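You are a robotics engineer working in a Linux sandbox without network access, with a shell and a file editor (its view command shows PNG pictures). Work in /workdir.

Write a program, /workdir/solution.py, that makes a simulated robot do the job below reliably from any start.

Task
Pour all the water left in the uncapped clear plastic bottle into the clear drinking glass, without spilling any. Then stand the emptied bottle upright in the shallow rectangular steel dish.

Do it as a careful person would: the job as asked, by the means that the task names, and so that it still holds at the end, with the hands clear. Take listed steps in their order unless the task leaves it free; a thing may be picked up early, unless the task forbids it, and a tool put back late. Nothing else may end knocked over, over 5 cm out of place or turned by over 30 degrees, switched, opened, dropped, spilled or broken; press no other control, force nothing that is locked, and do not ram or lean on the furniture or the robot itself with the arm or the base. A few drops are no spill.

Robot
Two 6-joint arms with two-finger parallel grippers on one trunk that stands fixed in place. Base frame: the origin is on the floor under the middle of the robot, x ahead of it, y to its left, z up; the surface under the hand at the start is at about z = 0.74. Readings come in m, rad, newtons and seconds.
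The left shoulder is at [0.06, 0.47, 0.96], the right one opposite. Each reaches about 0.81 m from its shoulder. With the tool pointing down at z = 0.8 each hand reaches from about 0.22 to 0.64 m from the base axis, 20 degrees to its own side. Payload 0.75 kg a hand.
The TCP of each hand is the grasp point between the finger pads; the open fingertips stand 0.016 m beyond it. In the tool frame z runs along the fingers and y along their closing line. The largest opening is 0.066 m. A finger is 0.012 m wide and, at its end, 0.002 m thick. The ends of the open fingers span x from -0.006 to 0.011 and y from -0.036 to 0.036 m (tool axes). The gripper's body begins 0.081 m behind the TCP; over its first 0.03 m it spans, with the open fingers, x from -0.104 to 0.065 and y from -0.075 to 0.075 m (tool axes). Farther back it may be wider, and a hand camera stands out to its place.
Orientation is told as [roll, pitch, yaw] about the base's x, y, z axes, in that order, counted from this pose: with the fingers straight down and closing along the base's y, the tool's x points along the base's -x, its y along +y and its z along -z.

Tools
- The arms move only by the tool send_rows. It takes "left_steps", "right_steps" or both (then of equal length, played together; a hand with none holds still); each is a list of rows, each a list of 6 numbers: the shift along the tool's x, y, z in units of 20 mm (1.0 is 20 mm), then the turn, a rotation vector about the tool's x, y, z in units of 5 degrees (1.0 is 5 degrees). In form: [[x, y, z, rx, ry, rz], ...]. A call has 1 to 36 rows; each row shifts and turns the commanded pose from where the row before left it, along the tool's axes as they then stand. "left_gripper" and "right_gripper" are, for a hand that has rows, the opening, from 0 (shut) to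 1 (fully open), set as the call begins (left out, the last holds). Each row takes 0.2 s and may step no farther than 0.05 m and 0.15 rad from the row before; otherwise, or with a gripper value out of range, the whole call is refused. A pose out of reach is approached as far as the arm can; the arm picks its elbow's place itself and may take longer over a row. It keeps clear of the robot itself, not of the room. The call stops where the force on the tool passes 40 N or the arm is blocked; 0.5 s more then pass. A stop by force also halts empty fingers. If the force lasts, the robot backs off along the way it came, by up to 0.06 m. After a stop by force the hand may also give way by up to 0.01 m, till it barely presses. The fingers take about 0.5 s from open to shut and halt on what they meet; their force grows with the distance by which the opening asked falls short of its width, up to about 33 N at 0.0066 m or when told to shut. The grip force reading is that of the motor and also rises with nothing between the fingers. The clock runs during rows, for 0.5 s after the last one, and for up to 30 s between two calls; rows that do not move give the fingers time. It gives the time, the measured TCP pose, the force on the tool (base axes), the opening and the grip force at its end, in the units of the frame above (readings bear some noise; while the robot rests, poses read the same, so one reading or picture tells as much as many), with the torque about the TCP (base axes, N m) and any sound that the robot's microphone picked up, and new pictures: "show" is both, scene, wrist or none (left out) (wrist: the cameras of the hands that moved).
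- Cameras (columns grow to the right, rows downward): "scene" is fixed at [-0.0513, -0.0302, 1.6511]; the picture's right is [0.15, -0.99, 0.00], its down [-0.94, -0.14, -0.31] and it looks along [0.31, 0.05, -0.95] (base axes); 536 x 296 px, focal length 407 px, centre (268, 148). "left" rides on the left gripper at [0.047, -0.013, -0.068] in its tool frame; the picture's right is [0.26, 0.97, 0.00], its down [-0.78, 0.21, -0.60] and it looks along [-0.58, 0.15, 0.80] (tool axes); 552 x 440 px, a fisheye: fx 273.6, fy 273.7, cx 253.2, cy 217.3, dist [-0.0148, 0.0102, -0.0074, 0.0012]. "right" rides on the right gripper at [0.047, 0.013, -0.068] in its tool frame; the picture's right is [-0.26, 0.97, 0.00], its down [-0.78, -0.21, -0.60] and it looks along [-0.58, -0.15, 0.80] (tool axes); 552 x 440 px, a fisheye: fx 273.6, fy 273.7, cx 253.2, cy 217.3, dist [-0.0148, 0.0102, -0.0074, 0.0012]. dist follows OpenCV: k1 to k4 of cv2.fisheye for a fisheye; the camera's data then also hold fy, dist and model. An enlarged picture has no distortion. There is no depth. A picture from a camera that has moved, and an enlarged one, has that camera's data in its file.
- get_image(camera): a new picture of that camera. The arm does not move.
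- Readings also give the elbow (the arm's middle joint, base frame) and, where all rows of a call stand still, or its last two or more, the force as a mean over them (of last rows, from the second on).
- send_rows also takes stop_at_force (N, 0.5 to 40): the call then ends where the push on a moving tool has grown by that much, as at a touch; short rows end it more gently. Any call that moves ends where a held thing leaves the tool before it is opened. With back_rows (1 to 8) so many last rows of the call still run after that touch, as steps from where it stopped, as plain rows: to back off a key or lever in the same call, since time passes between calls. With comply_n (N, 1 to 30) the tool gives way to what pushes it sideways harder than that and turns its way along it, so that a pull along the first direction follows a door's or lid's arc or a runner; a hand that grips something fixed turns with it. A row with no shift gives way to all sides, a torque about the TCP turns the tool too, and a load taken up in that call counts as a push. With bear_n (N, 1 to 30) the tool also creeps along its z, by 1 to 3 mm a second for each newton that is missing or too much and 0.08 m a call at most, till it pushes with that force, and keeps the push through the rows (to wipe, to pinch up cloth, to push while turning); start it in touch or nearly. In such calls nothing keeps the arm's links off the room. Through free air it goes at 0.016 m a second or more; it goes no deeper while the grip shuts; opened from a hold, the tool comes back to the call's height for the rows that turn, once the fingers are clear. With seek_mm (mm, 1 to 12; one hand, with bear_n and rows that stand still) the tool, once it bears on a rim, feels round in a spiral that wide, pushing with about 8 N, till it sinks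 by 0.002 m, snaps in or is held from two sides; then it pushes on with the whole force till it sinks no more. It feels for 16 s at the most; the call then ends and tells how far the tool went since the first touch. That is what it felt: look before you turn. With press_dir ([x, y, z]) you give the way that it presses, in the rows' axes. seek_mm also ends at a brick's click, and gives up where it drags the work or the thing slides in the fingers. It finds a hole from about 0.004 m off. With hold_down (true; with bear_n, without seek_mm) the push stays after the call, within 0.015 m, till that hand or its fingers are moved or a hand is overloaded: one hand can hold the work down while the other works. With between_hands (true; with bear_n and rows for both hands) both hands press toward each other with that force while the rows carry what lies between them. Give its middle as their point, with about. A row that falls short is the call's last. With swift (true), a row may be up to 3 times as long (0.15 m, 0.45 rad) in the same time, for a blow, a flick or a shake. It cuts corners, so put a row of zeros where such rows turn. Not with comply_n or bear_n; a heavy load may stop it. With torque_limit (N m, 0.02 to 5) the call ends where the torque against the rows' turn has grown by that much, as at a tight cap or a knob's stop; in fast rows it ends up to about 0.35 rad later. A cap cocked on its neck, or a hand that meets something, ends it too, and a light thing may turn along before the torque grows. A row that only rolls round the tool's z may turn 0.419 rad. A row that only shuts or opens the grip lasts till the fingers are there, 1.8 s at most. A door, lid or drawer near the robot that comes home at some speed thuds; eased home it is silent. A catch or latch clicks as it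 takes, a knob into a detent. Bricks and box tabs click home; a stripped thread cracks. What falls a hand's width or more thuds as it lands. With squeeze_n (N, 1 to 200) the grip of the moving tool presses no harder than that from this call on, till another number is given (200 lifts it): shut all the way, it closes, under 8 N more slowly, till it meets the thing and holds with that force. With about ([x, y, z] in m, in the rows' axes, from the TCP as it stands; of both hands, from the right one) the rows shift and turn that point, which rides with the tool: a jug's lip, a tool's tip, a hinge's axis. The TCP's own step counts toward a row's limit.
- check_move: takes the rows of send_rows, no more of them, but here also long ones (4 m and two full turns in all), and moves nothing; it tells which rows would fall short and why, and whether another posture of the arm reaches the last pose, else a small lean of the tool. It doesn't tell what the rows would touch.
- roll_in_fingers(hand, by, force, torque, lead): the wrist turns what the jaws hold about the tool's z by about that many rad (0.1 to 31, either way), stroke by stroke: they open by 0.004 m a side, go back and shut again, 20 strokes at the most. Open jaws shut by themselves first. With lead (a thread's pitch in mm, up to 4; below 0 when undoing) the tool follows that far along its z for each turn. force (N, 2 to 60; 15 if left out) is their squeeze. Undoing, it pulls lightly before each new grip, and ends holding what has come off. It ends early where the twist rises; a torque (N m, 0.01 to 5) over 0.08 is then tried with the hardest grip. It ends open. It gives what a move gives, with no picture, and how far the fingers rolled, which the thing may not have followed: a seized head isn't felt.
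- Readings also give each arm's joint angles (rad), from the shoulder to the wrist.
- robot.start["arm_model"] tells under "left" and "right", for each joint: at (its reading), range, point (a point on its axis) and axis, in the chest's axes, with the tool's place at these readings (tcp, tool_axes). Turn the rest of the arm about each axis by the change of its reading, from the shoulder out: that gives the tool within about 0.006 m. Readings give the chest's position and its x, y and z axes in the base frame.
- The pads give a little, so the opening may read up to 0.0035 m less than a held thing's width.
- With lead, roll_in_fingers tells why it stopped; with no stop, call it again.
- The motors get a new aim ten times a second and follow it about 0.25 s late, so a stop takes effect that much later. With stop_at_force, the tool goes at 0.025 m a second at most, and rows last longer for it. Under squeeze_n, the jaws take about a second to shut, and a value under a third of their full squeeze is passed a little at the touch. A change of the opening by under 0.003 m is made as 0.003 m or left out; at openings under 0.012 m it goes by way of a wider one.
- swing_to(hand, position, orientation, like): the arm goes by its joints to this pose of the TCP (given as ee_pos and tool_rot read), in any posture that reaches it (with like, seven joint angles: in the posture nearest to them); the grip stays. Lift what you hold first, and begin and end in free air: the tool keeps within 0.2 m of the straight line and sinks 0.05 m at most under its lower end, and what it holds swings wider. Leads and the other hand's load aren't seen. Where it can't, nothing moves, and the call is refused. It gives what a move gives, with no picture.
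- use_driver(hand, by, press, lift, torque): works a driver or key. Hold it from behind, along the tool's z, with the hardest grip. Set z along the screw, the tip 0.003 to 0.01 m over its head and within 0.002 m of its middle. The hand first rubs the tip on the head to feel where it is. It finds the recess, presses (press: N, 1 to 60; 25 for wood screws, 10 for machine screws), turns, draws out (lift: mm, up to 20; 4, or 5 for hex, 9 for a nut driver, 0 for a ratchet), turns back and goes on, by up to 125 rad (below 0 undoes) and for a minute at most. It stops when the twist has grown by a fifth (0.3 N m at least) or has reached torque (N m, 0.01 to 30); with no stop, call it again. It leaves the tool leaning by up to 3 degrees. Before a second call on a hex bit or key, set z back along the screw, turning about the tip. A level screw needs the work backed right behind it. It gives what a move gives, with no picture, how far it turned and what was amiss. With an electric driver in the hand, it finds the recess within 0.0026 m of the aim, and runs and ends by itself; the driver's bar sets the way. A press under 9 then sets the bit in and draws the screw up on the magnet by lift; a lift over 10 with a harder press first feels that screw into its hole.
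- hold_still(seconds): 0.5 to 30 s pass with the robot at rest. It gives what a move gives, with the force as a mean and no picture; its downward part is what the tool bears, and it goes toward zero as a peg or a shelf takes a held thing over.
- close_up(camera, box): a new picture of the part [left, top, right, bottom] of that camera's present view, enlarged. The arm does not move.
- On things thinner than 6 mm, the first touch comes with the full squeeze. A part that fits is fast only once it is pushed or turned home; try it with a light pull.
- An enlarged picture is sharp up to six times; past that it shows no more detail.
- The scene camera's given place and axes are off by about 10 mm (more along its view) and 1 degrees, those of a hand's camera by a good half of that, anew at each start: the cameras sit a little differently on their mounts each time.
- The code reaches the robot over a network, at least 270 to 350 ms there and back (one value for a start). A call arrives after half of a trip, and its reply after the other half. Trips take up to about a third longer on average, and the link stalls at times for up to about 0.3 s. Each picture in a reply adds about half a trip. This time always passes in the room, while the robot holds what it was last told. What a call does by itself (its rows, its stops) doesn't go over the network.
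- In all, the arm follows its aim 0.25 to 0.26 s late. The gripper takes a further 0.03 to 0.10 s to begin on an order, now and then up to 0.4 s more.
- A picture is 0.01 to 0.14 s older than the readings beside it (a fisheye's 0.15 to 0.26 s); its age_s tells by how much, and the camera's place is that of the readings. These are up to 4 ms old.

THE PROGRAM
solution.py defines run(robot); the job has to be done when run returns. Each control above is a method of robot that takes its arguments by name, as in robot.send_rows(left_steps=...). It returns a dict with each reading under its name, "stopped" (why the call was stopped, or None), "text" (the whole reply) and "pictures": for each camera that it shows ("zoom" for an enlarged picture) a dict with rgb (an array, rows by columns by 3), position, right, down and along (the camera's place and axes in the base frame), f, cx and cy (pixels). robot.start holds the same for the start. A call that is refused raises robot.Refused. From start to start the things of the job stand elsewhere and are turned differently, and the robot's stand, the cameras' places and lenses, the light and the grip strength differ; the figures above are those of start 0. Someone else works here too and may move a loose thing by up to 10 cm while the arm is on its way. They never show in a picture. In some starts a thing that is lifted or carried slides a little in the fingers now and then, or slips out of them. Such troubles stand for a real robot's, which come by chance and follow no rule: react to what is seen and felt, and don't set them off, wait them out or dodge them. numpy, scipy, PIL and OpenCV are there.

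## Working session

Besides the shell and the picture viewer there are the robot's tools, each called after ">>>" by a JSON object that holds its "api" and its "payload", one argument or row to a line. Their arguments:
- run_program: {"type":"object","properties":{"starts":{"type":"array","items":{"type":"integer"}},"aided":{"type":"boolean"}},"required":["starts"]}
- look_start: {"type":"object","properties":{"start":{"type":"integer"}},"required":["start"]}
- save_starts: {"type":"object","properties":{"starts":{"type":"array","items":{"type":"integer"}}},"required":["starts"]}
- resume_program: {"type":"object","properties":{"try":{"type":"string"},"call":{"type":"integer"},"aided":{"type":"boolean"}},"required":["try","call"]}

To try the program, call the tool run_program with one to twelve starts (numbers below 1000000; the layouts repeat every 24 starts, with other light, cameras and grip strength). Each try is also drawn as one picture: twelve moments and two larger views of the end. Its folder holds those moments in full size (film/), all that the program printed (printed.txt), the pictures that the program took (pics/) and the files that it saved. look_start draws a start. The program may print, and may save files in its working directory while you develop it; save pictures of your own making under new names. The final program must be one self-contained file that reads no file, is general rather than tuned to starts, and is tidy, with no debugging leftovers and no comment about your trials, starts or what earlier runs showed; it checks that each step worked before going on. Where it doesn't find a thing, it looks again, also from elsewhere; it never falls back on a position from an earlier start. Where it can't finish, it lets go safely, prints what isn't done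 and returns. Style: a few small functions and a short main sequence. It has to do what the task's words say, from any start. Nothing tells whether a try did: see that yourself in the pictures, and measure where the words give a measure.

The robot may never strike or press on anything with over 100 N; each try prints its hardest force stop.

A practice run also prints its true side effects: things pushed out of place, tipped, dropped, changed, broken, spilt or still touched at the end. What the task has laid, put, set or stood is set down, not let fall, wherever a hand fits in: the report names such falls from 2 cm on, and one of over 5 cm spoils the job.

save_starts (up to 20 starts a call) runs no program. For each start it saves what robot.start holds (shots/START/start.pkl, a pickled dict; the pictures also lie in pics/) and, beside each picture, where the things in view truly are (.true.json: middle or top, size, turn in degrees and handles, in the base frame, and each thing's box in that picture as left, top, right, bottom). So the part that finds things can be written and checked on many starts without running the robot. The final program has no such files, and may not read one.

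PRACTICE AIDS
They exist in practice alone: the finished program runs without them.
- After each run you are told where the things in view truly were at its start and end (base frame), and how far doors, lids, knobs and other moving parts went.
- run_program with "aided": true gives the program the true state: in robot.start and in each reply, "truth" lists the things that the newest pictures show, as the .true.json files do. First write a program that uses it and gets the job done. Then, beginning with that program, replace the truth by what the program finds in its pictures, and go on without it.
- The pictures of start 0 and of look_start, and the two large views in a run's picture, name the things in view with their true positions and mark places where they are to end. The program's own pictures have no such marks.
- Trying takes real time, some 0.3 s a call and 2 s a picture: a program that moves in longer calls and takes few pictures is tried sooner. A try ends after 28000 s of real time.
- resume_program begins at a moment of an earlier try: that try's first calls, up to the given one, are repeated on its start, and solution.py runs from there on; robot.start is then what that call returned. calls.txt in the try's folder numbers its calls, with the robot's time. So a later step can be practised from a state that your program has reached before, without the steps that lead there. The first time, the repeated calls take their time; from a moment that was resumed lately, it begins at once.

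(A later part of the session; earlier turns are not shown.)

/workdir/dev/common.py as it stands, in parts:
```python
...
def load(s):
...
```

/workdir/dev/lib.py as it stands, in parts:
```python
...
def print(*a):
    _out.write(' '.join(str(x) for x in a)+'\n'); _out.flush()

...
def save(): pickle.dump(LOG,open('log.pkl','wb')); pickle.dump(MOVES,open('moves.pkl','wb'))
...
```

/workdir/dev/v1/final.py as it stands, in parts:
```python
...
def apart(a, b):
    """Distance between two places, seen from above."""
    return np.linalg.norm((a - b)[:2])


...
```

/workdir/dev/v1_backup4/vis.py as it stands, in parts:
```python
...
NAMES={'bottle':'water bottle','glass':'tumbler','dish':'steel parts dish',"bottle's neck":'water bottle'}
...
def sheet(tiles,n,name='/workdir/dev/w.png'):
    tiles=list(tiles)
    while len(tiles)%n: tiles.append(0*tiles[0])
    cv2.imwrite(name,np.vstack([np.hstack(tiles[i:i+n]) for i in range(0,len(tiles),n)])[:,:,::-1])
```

```bash
cd /workdir/dev/v1; cat slides.py; python slides.py 10 | head -120
```

```text
import glob,re,sys
for f in sorted(glob.glob('/workdir/runs/0[0-9][0-9]_*/out.txt')):
    n=int(f.split('/')[3][:3])
    if n<int(sys.argv[1]): continue
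    last={}; ev=[]; held=0
    for l in open(f):
        m=re.match(r'\s*([\d.]+) ([lr]) (\S+)\s+\[(.*?)\] w ([\d.]+)',l)
        if not m: continue
        t,s,wh,p,w=m.groups(); w=float(w); t=float(t)
        if s in last:
            t0,w0=last[s]
            if 0.012<w0<0.06 and 'fingers' not in wh and w0-w>0.0012: ev.append(f"{wh.split('/')[0][:4]}/{wh.split('/')[-1][:6]} {w0*1000:.0f}>{w*1000:.0f}")
        last[s]=(t,w)
    print(f.split('/')[3],' | '.join(ev))
011_start0 
011_start3 pour/pick_u 37>35 | pour/bring_ 35>29 | stan/bring_ 27>24
011_start4 
011_start5 
011_start6 pour/tip 36>35 | pour/tip 35>31 | pour/tip 29>25
011_start7 pour/pick_u 38>19 | pour/tip 38>35 | stan/bring_ 34>32
012_start10 pour/tip 36>34 | pour/tip 34>29 | pour/tip 29>27 | pour/tip 27>22
012_start11 
012_start14 pour/pick_u 34>0 | pour/pick_u 35>21 | pour/pick_u 35>21 | pour/bring_ 34>31
012_start15 pour/tip 36>31
012_start16 pour/tip 36>34 | stan/bring_ 34>31
012_start17 
012_start18 
012_start20 
012_start8 pour/bring_ 35>30 | pour/tip 30>23 | pour/tip 23>21
012_start9 
013_start1001 pour/bring_ 39>36 | pour/tip 36>35 | pour/tip 35>29 | pour/tip 28>26
013_start1002 
013_start1003 
013_start1005 
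013_start1006 pour/pick_u 39>20 | pour/pick_u 38>20 | pour/pick_u 39>20 | pour/pick_u 38>20 | pour/tip 36>33
013_start1007 
013_start1009 
013_start15 pour/tip 36>34 | stan/bring_ 34>33
014_start1003 
014_start20 
015_start1003 
015_start20 
017_start1001 pour/tip 39>36
017_start1003 
017_start1020 pour/pick_u 38>19 | pour/pick_u 37>19 | pour/pick_u 37>19 | pour/bring_ 38>34 | stan/bring_ 34>28
017_start15 pour/pick_u 37>34
018_start1001 pour/tip 37>35 | stan/bring_ 35>32
018_start1003 
018_start1020 pour/tip 37>35 | pour/tip 35>32 | stan/bring_ 32>0 | stan/bring_ 35>0
018_start15 stan/bring_ 36>34
020_start1008 
020_start1015 pour/tip 39>32 | pour/tip 31>28 | pour/tip 36>32 | pour/tip 32>29 | pour/tip 29>27 | pour/tip 27>24 | give/carry 23>21
020_start1018 
020_start1020 pour/tip 37>34 | pour/tip 34>30 | pour/tip 29>28 | pour/tip 27>23 | stan/carry 23>21
020_start1021 
020_start1031 
021_start1015 pour/pick_u 46>25 | pour/tip 44>40 | pour/tip 39>0
021_start1020 pour/carry 42>40 | pour/tip 39>0
021_start1021 
021_start1022 
021_start1027 
021_start1028 
```

```bash
cd /workdir/runs; ls; grep -v "spot\|still\|err" 021_start1020/out.txt | cut -c1-220 | tail -60
```

```text
003_start19
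004_start19
005_start0
005_start12
005_start6
006_start0
006_start12
006_start6
007_start0
007_start12
008_start1
008_start12
008_start19
009_start0
009_start1
009_start12
009_start13
009_start2
009_start3
010_start10
010_start11
010_start4
010_start5
010_start6
010_start7
010_start8
010_start9
011_start0
011_start3
011_start4
011_start5
011_start6
011_start7
012_start10
012_start11
012_start14
012_start15
012_start16
012_start17
012_start18
012_start20
012_start8
012_start9
013_start1001
013_start1002
013_start1003
013_start1005
013_start1006
013_start1007
013_start1009
013_start15
014_start1003
014_start20
015_start1003
015_start20
016_start20
017_start1001
017_start1003
017_start1020
017_start15
018_start1001
018_start1003
018_start1020
018_start15
019_start1020
020_start1008
020_start1015
020_start1018
020_start1020
020_start1021
020_start1031
021_start1015
021_start1020
021_start1021
021_start1022
021_start1027
021_start1028
022_start1020
023_start1020
   2.4 l survey/park/swing                      [0.544 0.42  1.186] w 0.0661  [0.402, 0.102, 0.846] 0 0.74 
   4.8 r survey/park/swing                      [ 0.544 -0.419  1.187] w 0.0661  [0.402, 0.102, 0.846] 0 0.74 
   7.6 l survey/watch/swing                     [0.359 0.538 1.097] w 0.0661  [0.402, 0.102, 0.846] 0 0.74 
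  18.8 l survey/watch/swing                     [0.362 0.38  1.102] w 0.0661  [0.402, 0.102, 0.846] 0 0.74 
  27.5 l survey/watch/swing                     [0.36  0.219 1.099] w 0.0661  [0.402, 0.102, 0.846] 0 0.74 
  33.5 l survey/park/swing                      [0.538 0.421 1.201] w 0.0661  [0.402, 0.102, 0.846] 0 0.74 
  36.3 r survey/watch/swing                     [ 0.358 -0.537  1.095] w 0.0661  [0.402, 0.102, 0.846] 0 0.74 
  42.2 r survey/park/swing                      [ 0.537 -0.424  1.205] w 0.0661  [0.402, 0.102, 0.846] 0 0.74 
  44.7 r pour/pick_up/find/watch/swing          [ 0.403 -0.137  1.127] w 0.0661  [0.402, 0.102, 0.846] 0 0.74 
  50.4 l pour/pick_up/swing                     [0.38  0.212 1.081] w 0.0661  [0.402, 0.102, 0.846] 0 0.74 
  52.1 l pour/pick_up/fingers                   [0.379 0.212 1.079] w 0.0661  [0.402, 0.102, 0.846] 0 0.74 
  55.3 l pour/pick_up/close_in                  [0.382 0.214 0.923] w 0.0661  [0.402, 0.102, 0.846] 0 0.74 
  60.5 l pour/pick_up/close_in                  [0.365 0.153 0.925] w 0.0661  [0.402, 0.102, 0.846] 0 0.74 
  65.2 l pour/pick_up/close_in                  [0.374 0.134 0.908] w 0.0661  [0.402, 0.102, 0.846] 0 0.74 
  67.5 l pour/pick_up/close_in                  [0.386 0.082 0.907] w 0.0661  [0.402, 0.102, 0.846] 0 0.74 
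  69.3 l pour/pick_up/clasp/fingers             [0.387 0.082 0.907] w 0.0423  [0.4, 0.101, 0.847] 1 0.74 
  71.2 l pour/pick_up                           [0.386 0.081 0.942] w 0.0423  [0.399, 0.101, 0.882] 1 0.775 
  73.3 r pour/bring_over/carry/park/swing       [ 0.537 -0.423  1.205] w 0.0661  [0.4, 0.101, 0.883] 1 0.776 
  80.0 l pour/bring_over/carry                  [0.31  0.364 1.086] w 0.0403  [0.322, 0.384, 1.026] 0 0.92 
  81.3 l pour/bring_over/carry                  [0.314 0.366 1.08 ] w 0.0403  [0.325, 0.386, 1.02] 1 0.913 
  83.5 r pour/bring_over/find/watch/swing       [0.28  0.075 1.166] w 0.0661  [0.325, 0.386, 1.02] 1 0.913 
  86.7 l pour/tip_out/tip                       [0.317 0.358 1.079] w 0.0403  [0.327, 0.378, 1.019] 1 0.912 
  91.4 l pour/tip_out/tip                       [0.345 0.369 0.981] w 0.0399  [0.407, 0.406, 0.95] 64 0.867 
  96.6 l pour/tip_out/tip                       [0.335 0.356 0.989] w 0.0399  [0.397, 0.393, 0.957] 64 0.874 
  98.0 l pour/tip_out/tip                       [0.336 0.356 0.974] w 0.0399  [0.399, 0.392, 0.945] 67 0.867 
 103.1 l pour/tip_out/tip                       [0.336 0.355 0.976] w 0.0399  [0.399, 0.391, 0.946] 66 0.866 
 105.8 l pour/tip_out/tip                       [0.335 0.354 0.938] w 0.0399  [0.4, 0.391, 0.918] 77 0.856 
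 110.7 l pour/tip_out/tip                       [0.338 0.355 0.943] w 0.0395  [0.404, 0.392, 0.924] 78 0.863 
 114.0 l pour/tip_out/tip                       [0.335 0.358 0.908] w 0.0395  [0.401, 0.394, 0.897] 87 0.851 
 119.0 l pour/tip_out/tip                       [0.332 0.357 0.905] w 0.0395  [0.399, 0.393, 0.894] 86 0.848 
 124.5 l pour/tip_out/tip                       [0.324 0.355 0.915] w 0.0395  [0.384, 0.387, 0.935] 118 0.85 
 129.7 l pour/tip_out/tip                       [0.326 0.357 0.908] w 0.0392  [0.386, 0.39, 0.928] 118 0.843 
 133.2 l pour/tip_out/tip                       [0.315 0.354 0.901] w 0.0392  [0.365, 0.382, 0.934] 134 0.831 
 139.9 r pour/tip_out                           [0.279 0.078 1.163] w 0.0661  [0.365, 0.382, 0.934] 133 0.832 
 141.1 l pour/tip_out/tip                       [0.316 0.355 0.903] w 0.0392  [0.366, 0.383, 0.936] 134 0.833 
 145.6 l pour/tip_out/tip                       [0.336 0.36  0.968] w 0.0 stopped in row 16 (left hand): the held thing left the tool; the commanded pose is now the measured one [0.397, 0.496, 0.771] 90 0.726 ['heard: th
 147.0 r stand_in_dish/pick_up/find/watch/swing [0.316 0.082 1.117] w 0.0661  [0.395, 0.497, 0.771] 90 0.725 
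 152.1 r stand_in_dish/pick_up/find/watch/swing [0.314 0.053 1.121] w 0.0661  [0.395, 0.497, 0.771] 90 0.725 
 157.5 r stand_in_dish/pick_up/find/watch/swing [0.313 0.116 1.099] w 0.0661  [0.395, 0.497, 0.771] 90 0.725 
 162.8 r stand_in_dish/pick_up/find/watch/swing [0.314 0.037 1.101] w 0.0661  [0.395, 0.497, 0.771] 90 0.725 
 167.9 r stand_in_dish/pick_up/find/watch/swing [0.313 0.002 1.121] w 0.0661  [0.395, 0.497, 0.771] 90 0.725 
 173.3 r stand_in_dish/pick_up/find/watch/swing [0.315 0.068 1.071] w 0.0661  [0.395, 0.497, 0.771] 90 0.725 
 178.6 r stand_in_dish/pick_up/find/watch/swing [ 0.312 -0.01   1.072] w 0.0661  [0.395, 0.497, 0.771] 90 0.725 
 183.6 r stand_in_dish/pick_up/find/watch/swing [ 0.314 -0.044  1.103] w 0.0661  [0.395, 0.497, 0.771] 90 0.725 
 189.4 r stand_in_dish/pick_up/find/watch/swing [0.312 0.116 1.1  ] w 0.0661  [0.395, 0.497, 0.771] 90 0.725 
```

```bash
cd /workdir/runs; ls 018_start1020 018_start1020/film | head -40; grep -v "spot\|still\|err" 018_start1020/out.txt | cut -c1-330 | grep -n -B3 -A8 "left the tool"
```

```text
018_start1020:
calls.pkl
calls.txt
film
film.png
log.pkl
out.txt
pics
printed.txt
solution.py

018_start1020/film:
00_0s.png
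01_19s.png
02_43s.png
03_61s.png
04_78s.png
05_104s.png
06_123s.png
07_156s.png
08_185s.png
09_217s.png
10_270s.png
11_301s.png
38- 148.0 l pour/tip_out/tip                       [0.308 0.351 0.894] w 0.0347  [0.364, 0.381, 0.936] 135 0.834 
39- 155.9 l pour/tip_out/tip                       [0.303 0.35  1.089] w 0.0325  [0.323, 0.372, 1.015] 5 0.906 
40- 158.2 r stand_in_dish/bring_over/park/swing    [ 0.538 -0.422  1.204] w 0.0661  [0.322, 0.372, 1.015] 5 0.906 
41: 162.9 l stand_in_dish/bring_over               [0.302 0.037 1.089] w 0.0 stopped in row 17 (left hand): the held thing left the tool; the commanded pose is now the measured one [0.333, 0.102, 0.846] 0 0.74 ['heard: thud', 'stopped in row 17 (left hand): the held thing left the tool; the commanded pose is now the measured one']
42- 165.5 r stand_in_dish/bring_over/find/watch/swing [ 0.309 -0.453  1.131] w 0.0661  [0.333, 0.102, 0.846] 0 0.74 
43- 169.7 l stand_in_dish                          [0.301 0.036 1.089] w 0.0  [0.333, 0.102, 0.846] 0 0.74 
44- 171.9 r stand_in_dish/pick_up/find/watch/swing [ 0.412 -0.15   1.132] w 0.0661  [0.333, 0.102, 0.846] 0 0.74 
45- 176.8 l stand_in_dish/pick_up/swing            [0.328 0.222 1.089] w 0.0  [0.333, 0.102, 0.846] 0 0.74 
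46- 178.8 l stand_in_dish/pick_up/fingers          [0.327 0.222 1.088] w 0.0661  [0.333, 0.102, 0.846] 0 0.74 
47- 182.2 l stand_in_dish/pick_up/close_in         [0.325 0.221 0.92 ] w 0.0661  [0.333, 0.102, 0.846] 0 0.74 
48- 187.3 l stand_in_dish/pick_up/close_in         [0.301 0.161 0.925] w 0.0661  [0.333, 0.102, 0.846] 0 0.74 
49- 192.4 l stand_in_dish/pick_up/close_in         [0.31  0.137 0.927] w 0.0661  [0.333, 0.102, 0.846] 0 0.74 
--
53- 199.8 l stand_in_dish/pick_up                  [0.314 0.081 0.96 ] w 0.0347  [0.328, 0.101, 0.888] 1 0.78 
54- 203.0 l stand_in_dish/pick_up                  [0.314 0.083 1.087] w 0.0347  [0.329, 0.104, 1.017] 1 0.909 
55- 205.1 r stand_in_dish/bring_over/park/swing    [ 0.539 -0.42   1.2  ] w 0.0661  [0.329, 0.104, 1.019] 2 0.911 
56: 208.5 l stand_in_dish/bring_over               [ 0.311 -0.089  1.097] w 0.0 stopped in row 10 (left hand): the held thing left the tool; the commanded pose is now the measured one [0.305, -0.042, 0.847] 2 0.739 ['heard: thud', 'stopped in row 10 (left hand): the held thing left the tool; the commanded pose is now the measured o
57- 211.2 r stand_in_dish/bring_over/find/watch/swing [ 0.387 -0.445  1.129] w 0.0661  [0.302, -0.04, 0.846] 0 0.74 
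58- 215.3 l stand_in_dish                          [ 0.312 -0.087  1.1  ] w 0.0  [0.302, -0.04, 0.846] 0 0.74 
59- 216.6 l stand_in_dish                          [ 0.312 -0.087  1.099] w 0.0  [0.302, -0.04, 0.846] 0 0.74 
60- 218.7 r stand_in_dish/pick_up/find/watch/swing [ 0.344 -0.143  1.128] w 0.0661  [0.302, -0.04, 0.846] 0 0.74 
61- 223.8 r stand_in_dish/pick_up/find/watch/swing [ 0.342 -0.223  1.132] w 0.0661  [0.302, -0.04, 0.846] 0 0.74 
62- 228.5 l stand_in_dish/pick_up/swing            [0.272 0.072 1.089] w 0.0  [0.302, -0.04, 0.846] 0 0.74 
63- 230.5 l stand_in_dish/pick_up/fingers          [0.272 0.074 1.089] w 0.0661  [0.302, -0.04, 0.846] 0 0.74 
64- 233.9 l stand_in_dish/pick_up/close_in         [0.271 0.072 0.917] w 0.0661  [0.302, -0.04, 0.846] 0 0.74 
```

```bash
cd /workdir/runs; grep -v "spot\|still\|err" 021_start1015/out.txt | cut -c1-400 | grep -B6 -A1 "left the tool"; grep -h "left the tool" 021_start1020/out.txt; echo; grep -v "spot\|still\|err" 013_start1006/out.txt | cut -c1-250 | grep -B1 -A3 "pour/pick_up  " | head -40
```

```text
  57.0 l pour/pick_up/close_in                  [0.364 0.145 0.908] w 0.066  [0.325, 0.094, 0.846] 0 0.74 
  59.3 l pour/pick_up/close_in                  [0.356 0.093 0.909] w 0.066  [0.325, 0.094, 0.846] 0 0.74 
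  61.6 l pour/pick_up/clasp/fingers             [0.356 0.091 0.91 ] w 0.0403  [0.329, 0.093, 0.847] 1 0.74 
  63.3 l pour/pick_up/clasp/fingers             [0.357 0.091 0.908] w 0.066  [0.327, 0.094, 0.846] 0 0.74 
  64.8 l pour/pick_up/clasp                     [0.354 0.092 0.901] w 0.066  [0.327, 0.094, 0.846] 0 0.74 
  66.6 l pour/pick_up/clasp/fingers             [0.354 0.092 0.901] w 0.0457  [0.327, 0.093, 0.846] 0 0.74 
  68.8 l pour/pick_up                           [0.353 0.092 0.935] w 0.0252 stopped in row 5 (left hand): the held thing left the tool; the commanded pose is now the measured one [0.325, 0.096, 0.849] 1 0.742 ['stopped in row 5 (left hand): the held thing left the tool; the commanded pose is now the measured one']
  70.0 l pour/pick_up/put_back/touch_down       [0.353 0.092 0.935] w 0.0252  [0.326, 0.094, 0.849] 1 0.742 
--
 160.1 l pour/tip_out/tip                       [0.56  0.184 0.906] w 0.0395  [0.592, 0.186, 0.901] 87 0.855 
 165.7 l pour/tip_out/tip                       [0.549 0.181 0.891] w 0.0391  [0.574, 0.182, 0.918] 117 0.833 
 170.9 l pour/tip_out/tip                       [0.55  0.181 0.895] w 0.0391  [0.575, 0.182, 0.923] 118 0.837 
 174.4 l pour/tip_out/tip                       [0.544 0.182 0.898] w 0.0391  [0.558, 0.183, 0.939] 134 0.836 
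 181.1 r pour/tip_out                           [ 0.384 -0.078  1.176] w 0.066  [0.558, 0.183, 0.941] 134 0.837 
 182.3 l pour/tip_out/tip                       [0.543 0.182 0.899] w 0.0391  [0.558, 0.183, 0.941] 134 0.838 
 189.7 l pour/tip_out/tip                       [0.547 0.182 1.083] w 0.0 stopped in row 30 (left hand): the held thing left the tool; the commanded pose is now the measured one [0.527, 0.443, 0.785] 89 0.738 ['heard: thud', 'stopped in row 30 (left hand): the held thing left the tool; the commanded pose is now the measured one']
 191.1 r stand_in_dish/pick_up/find/watch/swing [ 0.417 -0.072  1.129] w 0.066  [0.524, 0.461, 0.771] 90 0.731 
 145.6 l pour/tip_out/tip                       [0.336 0.36  0.968] w 0.0 stopped in row 16 (left hand): the held thing left the tool; the commanded pose is now the measured one [0.397, 0.496, 0.771] 90 0.726 ['heard: thud', 'stopped in row 16 (left hand): the held thing left the tool; the commanded pose is now the measured one']

  83.5 l pour/pick_up/clasp/fingers             [ 0.406 -0.021  0.919] w 0.0389  [0.385, -0.024, 0.847] 0 0.74 
  86.0 l pour/pick_up                           [ 0.406 -0.02   0.951] w 0.0199 stopped in row 5 (left hand): the held thing left the tool; the commanded pose is now the measured one [0.386, -0.021, 0.847] 0 0.74 ['stopped in row 5 (left hand): the h
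  87.3 l pour/pick_up/put_back/touch_down       [ 0.408 -0.019  0.953] w 0.0202  [0.388, -0.021, 0.848] 1 0.741 
  89.1 l pour/pick_up/put_back/let_go/fingers   [ 0.409 -0.018  0.954] w 0.0659  [0.39, -0.021, 0.846] 0 0.74 
  91.6 l pour/pick_up/put_back/let_go           [0.374 0.029 0.997] w 0.0659  [0.39, -0.021, 0.846] 0 0.74 
--
 126.0 l pour/pick_up/clasp/fingers             [ 0.412 -0.017  0.92 ] w 0.038  [0.391, -0.021, 0.847] 1 0.739 
 128.5 l pour/pick_up                           [ 0.41  -0.017  0.953] w 0.0202 stopped in row 5 (left hand): the held thing left the tool; the commanded pose is now the measured one [0.39, -0.019, 0.847] 0 0.74 ['stopped in row 5 (left hand): the he
 129.8 l pour/pick_up/put_back/touch_down       [ 0.411 -0.017  0.955] w 0.0202  [0.391, -0.019, 0.848] 1 0.741 
 131.6 l pour/pick_up/put_back/let_go/fingers   [ 0.411 -0.017  0.956] w 0.0659  [0.391, -0.02, 0.846] 0 0.74 
 134.2 l pour/pick_up/put_back/let_go           [0.376 0.032 1.   ] w 0.0659  [0.391, -0.02, 0.846] 0 0.74 
--
 169.3 l pour/pick_up/clasp/fingers             [ 0.413 -0.016  0.919] w 0.0386  [0.393, -0.02, 0.847] 0 0.74 
 171.7 l pour/pick_up                           [ 0.413 -0.015  0.952] w 0.0199 stopped in row 5 (left hand): the held thing left the tool; the commanded pose is now the measured one [0.392, -0.016, 0.847] 0 0.74 ['stopped in row 5 (left hand): the h
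 173.0 l pour/pick_up/put_back/touch_down       [ 0.412 -0.016  0.955] w 0.021  [0.393, -0.019, 0.847] 0 0.74 
 174.9 l pour/pick_up/put_back/let_go/fingers   [ 0.412 -0.015  0.957] w 0.0659  [0.393, -0.019, 0.846] 0 0.74 
 177.4 l pour/pick_up/put_back/let_go           [0.378 0.035 1.001] w 0.0659  [0.393, -0.019, 0.846] 0 0.74 
--
 212.3 l pour/pick_up/clasp/fingers             [ 0.414 -0.015  0.92 ] w 0.038  [0.394, -0.019, 0.847] 1 0.74 
 214.8 l pour/pick_up                           [ 0.414 -0.014  0.952] w 0.0202 stopped in row 5 (left hand): the held thing left the tool; the commanded pose is now the measured one [0.392, -0.016, 0.847] 1 0.74 ['stopped in row 5 (left hand): the h
 216.1 l pour/pick_up/put_back/touch_down       [ 0.413 -0.014  0.955] w 0.0202  [0.393, -0.018, 0.85] 1 0.743 
 217.9 l pour/pick_up/put_back/let_go/fingers   [ 0.413 -0.014  0.956] w 0.0659  [0.392, -0.02, 0.846] 0 0.74 
 220.4 l pour/pick_up/put_back/let_go           [0.379 0.034 1.   ] w 0.0659  [0.392, -0.02, 0.846] 0 0.74 
--
 255.3 l pour/pick_up/clasp/fingers             [ 0.416 -0.014  0.919] w 0.0382  [0.395, -0.019, 0.847] 2 0.739 
 257.2 l pour/pick_up                           [ 0.416 -0.013  0.948] w 0.0374  [0.395, -0.017, 0.874] 3 0.765 
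 258.6 l pour/pick_up                           [ 0.417 -0.012  0.957] w 0.0374  [0.397, -0.017, 0.883] 3 0.775 
 262.1 l pour/pick_up                           [ 0.415 -0.012  1.091] w 0.0374  [0.4, -0.015, 1.017] 2 0.909 
 264.3 r pour/bring_over/park/swing             [ 0.536 -0.422  1.203] w 0.0659  [0.4, -0.015, 1.019] 2 0.911 
 267.6 l pour/bring_over                        [0.328 0.15  1.095] w 0.0374  [0.323, 0.157, 1.017] 3 0.909 
 269.8 r pour/bring_over/find/watch/swing       [ 0.33  -0.089  1.178] w 0.0659  [0.323, 0.157, 1.017] 3 0.909 
```

```bash
cd /workdir/runs; ls 021_start1027/film; python -c "
from PIL import Image
import glob
fs=sorted(glob.glob('021_start1027/film/*.png'))
ims=[Image.open(f) for f in fs]; print(ims[0].size)
w,h=ims[0].size
s=Image.new('RGB',(2*w,2*h))
for k,i in enumerate((4,6,8,10)): s.paste(ims[i],((k%2)*w,(k//2)*h))
s.save('/workdir/dev/w.png')"; cd ../dev/v1; cat plan4.py; cat wet.py; cat vis.py
```

```text
00_0s.png
01_19s.png
02_30s.png
03_47s.png
04_65s.png
05_82s.png
06_99s.png
07_112s.png
08_136s.png
09_163s.png
10_183s.png
11_206s.png
(640, 400)
from vis import *
exec(open('d_steps.py').read())
class Rb:
    class Refused(Exception): pass
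for s in range(24):
    d,th=load(s); r=Rb(); r.start=d; L,Rt=Arm(r,'left'),Arm(r,'right')
    pl={t.name:np.array(th[NAMES[t.name]]['centre']) for t in (BOTTLE,GLASS,DISH)}
    h,e=roles([L,Rt],pl); (Rb_,e1),(Rg,e2),(Rd,e3)=[plan(h,t,pl) for t in THINGS]
    h.picked_at=Pose(at_height(pl['bottle'],.9),Rb_); h.width=.045
    h.p,h.R=h.picked_at.p+.04*UP,Rb_; w1=way_to(h,key_poses(h,GLASS,pl['glass'],Rg)[0],pl['glass'],.18)
    swap=e3<min(.12,plan(e,DISH,pl)[1])
    h.p,h.R=pour_pose(h,standing(GLASS,pl['glass']).p,Rg,0)
    if swap:
        w2=way_to(h,Pose(h.picked_at.p+.04*UP,Rb_),pl['glass'],.18); a=h.ease(w2,LEVEL_POSTURE)
        e.picked_at=Pose(at_height(pl['bottle'],.916),plan(e,BOTTLE,pl)[0]); e.width=.037; e.p,e.R=e.picked_at.p+.04*UP,e.picked_at.R
        w3=way_to(e,Pose(at_height(pl['dish'],1.0),plan(e,DISH,pl)[0]),pl['glass'],.08); b=e.ease(w3,LEVEL_POSTURE)
        print(s,h.side,'swap',np.round([e1,e2,e3,plan(e,BOTTLE,pl)[1],plan(e,DISH,pl)[1]],2),np.round([h.ease(w1,LEVEL_POSTURE),a,b],2),len(w1),len(w2),len(w3))
    else:
        w2=way_to(h,Pose(at_height(pl['dish'],1.0),Rd),pl['glass'],.08)
        print(s,h.side,np.round([e1,e2,e3],2),np.round([h.ease(w1,LEVEL_POSTURE),h.ease(w2,LEVEL_POSTURE)],2),len(w1),len(w2),'low rows',sum(p.p[2]<.962 for p in w2))
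from vis import *
import glob
tiles=[]
for r in sorted(glob.glob('/workdir/runs/'+sys.argv[1]+'*')):
    L=pickle.load(open(r+'/log.pkl','rb'))
    S=[l for l in L if l['thing']=='glass' and 'still' in l]; dry=[l for l in S if l['truth']['water bottle']['tilt']<92][-1]
    A,B=dry['pics'][0],S[-1]['pics'][0]
    a,b=[cv2.GaussianBlur(p['rgb'].astype(np.float32),(0,0),1.2) for p in (A,B)]
    if a.shape!=b.shape: b=cv2.resize(b,a.shape[1::-1])
    d=np.log((b+5)/(a+5)).mean(2); d-=cv2.medianBlur(np.clip(128+d*200,0,255).astype(np.uint8),41)/200-.64; d=np.clip(128+d*900,0,255).astype(np.uint8)
    im=np.zeros((552,552,3),np.uint8); im[:d.shape[0],:d.shape[1]]=d[...,None]; n=int(sys.argv[2]); im=cv2.resize(im,(1500//n,1500//n),interpolation=cv2.INTER_AREA)
    cv2.putText(im,r.split('/')[-1],(3,14),0,0.45,(255,255,0),1); tiles.append(im)
sheet(tiles,n)
import sys,time,pickle; sys.path.insert(0,'/workdir/dev')
exec(''.join(open('/workdir/dev/v1/'+f).read() for f in ('a_base.py','b_arm.py','c_vision.py')))
from common import load
np.set_printoptions(precision=3,suppress=True,linewidth=220)
NAMES={'bottle':'water bottle','glass':'tumbler','dish':'steel parts dish',"bottle's neck":'water bottle'}
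def draw(pic,items,size=400,pad=0.25,text=''):
    allp=np.concatenate([project(pic,P.p+t.outline[:,:3]@P.R.T) for t,P in items]) if items else np.array([0,552+440j])
    c=complex((allp.real.min()+allp.real.max())/2,(allp.imag.min()+allp.imag.max())/2); h=max(np.ptp(allp.real),np.ptp(allp.imag))*(0.5+pad)
    k=size/(2*h); M=np.array([[k,0,size/2-k*c.real],[0,k,size/2-k*c.imag]])
    im=cv2.warpAffine(np.ascontiguousarray(pic['rgb']),M,(size,size),flags=cv2.INTER_CUBIC)
    for t,P in items:
        u=(project(pic,P.p+(t.outline[:,:3]+t.outline[:,3:6])/2@P.R.T)-c)*k+size/2*(1+1j)
        for z in u: cv2.circle(im,(int(z.real*16),int(z.imag*16)),14,(255,0,255),-1,cv2.LINE_AA,4)
    cv2.putText(im,text,(3,14),0,0.45,(0,0,0),3); cv2.putText(im,text,(3,14),0,0.45,(255,255,0),1)
    return im
def sheet(tiles,n,name='/workdir/dev/w.png'):
    tiles=list(tiles)
    while len(tiles)%n: tiles.append(0*tiles[0])
    cv2.imwrite(name,np.vstack([np.hstack(tiles[i:i+n]) for i in range(0,len(tiles),n)])[:,:,::-1])
```

View /workdir/dev/w.png

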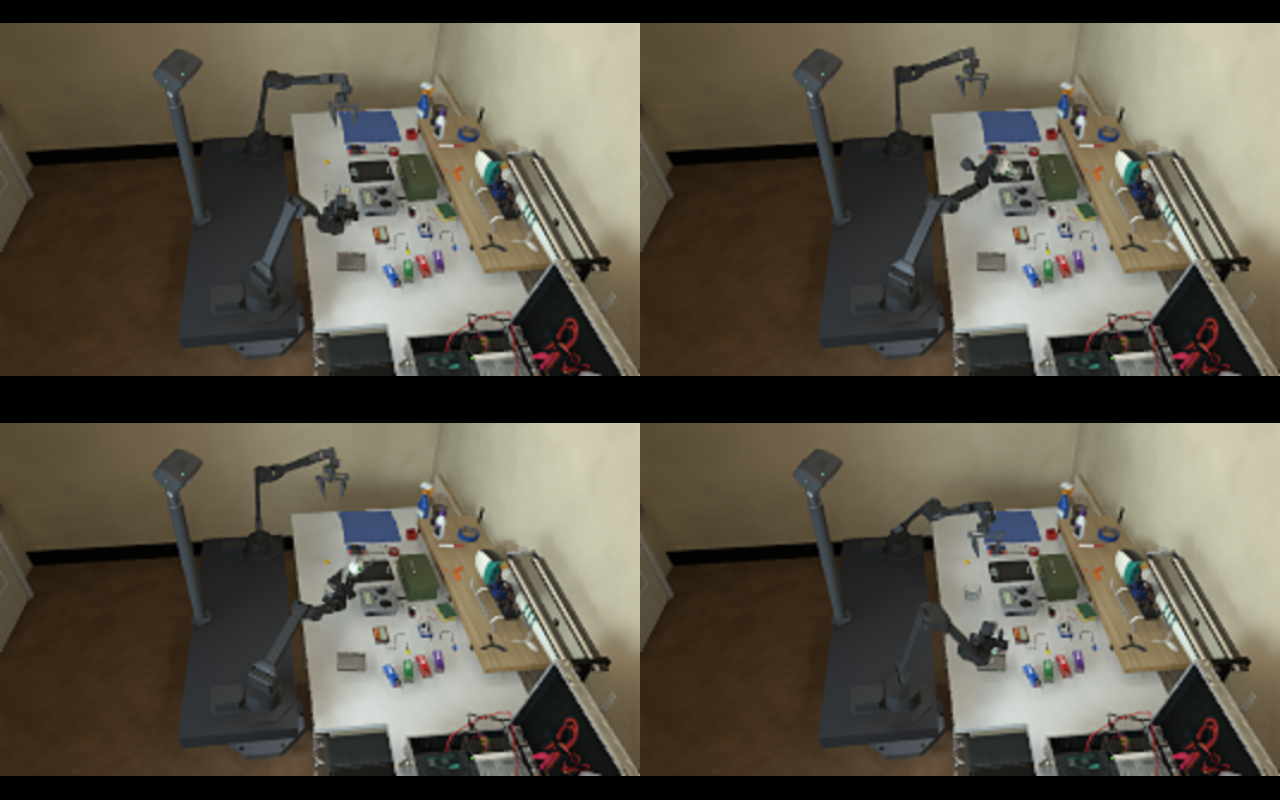

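```bash
cd /workdir/dev/v1; python -c "
from vis import *
tiles=[]
for r in ('021_start1022','021_start1028'):
    L=pickle.load(open('/workdir/runs/'+r+'/log.pkl','rb'))
    S=[l for l in L if l['thing']=='bottle' and ('measure' in l['where'] or 'stands_in' in l['where'])]
    for l in (S[0],S[-3],S[-1]):
        p=l['pics'][0]['rgb']; im=np.zeros((552,552,3),np.uint8); im[:p.shape[0],:p.shape[1]]=p; tiles.append(cv2.resize(im,(450,450),interpolation=cv2.INTER_AREA))
sheet(tiles,3)
"; python -c "
from vis import *
for s in range(24):
    d,th=load(s); b,g,h=[np.array(th[NAMES[k]]['centre']) for k in ('bottle','glass','dish')]
    print(s,b[:2],g[:2],h[:2],'b-g %.3f g-d %.3f b-d %.3f'%(apart(b,g),apart(g,h),apart(b,h)))
print(th['water bottle'])
"
```

```text
0 [0.234 0.071] [0.38  0.137] [ 0.256 -0.107] b-g 0.160 g-d 0.274 b-d 0.179
1 [0.285 0.097] [0.365 0.346] [ 0.464 -0.115] b-g 0.262 g-d 0.472 b-d 0.277
2 [0.299 0.05 ] [0.374 0.336] [ 0.282 -0.091] b-g 0.296 g-d 0.437 b-d 0.142
3 [0.405 0.115] [0.337 0.29 ] [ 0.295 -0.092] b-g 0.188 g-d 0.384 b-d 0.234
4 [ 0.284 -0.064] [0.326 0.22 ] [ 0.461 -0.149] b-g 0.287 g-d 0.393 b-d 0.196
5 [0.345 0.07 ] [0.412 0.368] [ 0.293 -0.1  ] b-g 0.305 g-d 0.483 b-d 0.178
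6 [ 0.3   -0.057] [0.249 0.08 ] [ 0.258 -0.24 ] b-g 0.146 g-d 0.320 b-d 0.188
7 [0.325 0.094] [0.467 0.166] [ 0.447 -0.113] b-g 0.159 g-d 0.280 b-d 0.240
8 [ 0.251 -0.052] [0.376 0.183] [ 0.423 -0.14 ] b-g 0.266 g-d 0.326 b-d 0.193
9 [0.274 0.013] [0.405 0.105] [ 0.285 -0.162] b-g 0.160 g-d 0.293 b-d 0.175
10 [0.504 0.051] [0.339 0.272] [ 0.342 -0.166] b-g 0.276 g-d 0.438 b-d 0.271
11 [0.344 0.044] [0.407 0.161] [ 0.425 -0.112] b-g 0.133 g-d 0.274 b-d 0.176
12 [0.402 0.102] [0.276 0.354] [ 0.312 -0.212] b-g 0.282 g-d 0.567 b-d 0.327
13 [0.405 0.047] [0.265 0.296] [ 0.366 -0.239] b-g 0.286 g-d 0.544 b-d 0.289
14 [0.304 0.041] [0.228 0.185] [ 0.345 -0.14 ] b-g 0.163 g-d 0.345 b-d 0.186
15 [ 0.367 -0.015] [0.325 0.175] [ 0.318 -0.184] b-g 0.195 g-d 0.359 b-d 0.176
16 [0.341 0.068] [0.407 0.363] [ 0.307 -0.188] b-g 0.302 g-d 0.560 b-d 0.258
17 [0.256 0.033] [0.333 0.296] [ 0.305 -0.235] b-g 0.274 g-d 0.532 b-d 0.272
18 [0.236 0.021] [0.317 0.312] [ 0.299 -0.213] b-g 0.302 g-d 0.525 b-d 0.242
19 [ 0.432 -0.005] [0.392 0.144] [ 0.426 -0.25 ] b-g 0.154 g-d 0.395 b-d 0.245
20 [0.291 0.116] [0.247 0.224] [ 0.365 -0.207] b-g 0.117 g-d 0.447 b-d 0.331
21 [0.24  0.005] [0.341 0.289] [ 0.338 -0.235] b-g 0.301 g-d 0.524 b-d 0.259
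22 [ 0.384 -0.024] [0.291 0.174] [ 0.29  -0.159] b-g 0.219 g-d 0.333 b-d 0.165
23 [0.439 0.084] [0.422 0.262] [ 0.423 -0.057] b-g 0.179 g-d 0.319 b-d 0.142
{'name': 'water bottle', 'centre': [0.439, 0.084, 0.846], 'size': [0.064, 0.064, 0.213], 'yaw': -153.0, 'tilt': 0, 'foot_top_z': [0.74, 0.953], 'box': [260, 217, 291, 248]}
```

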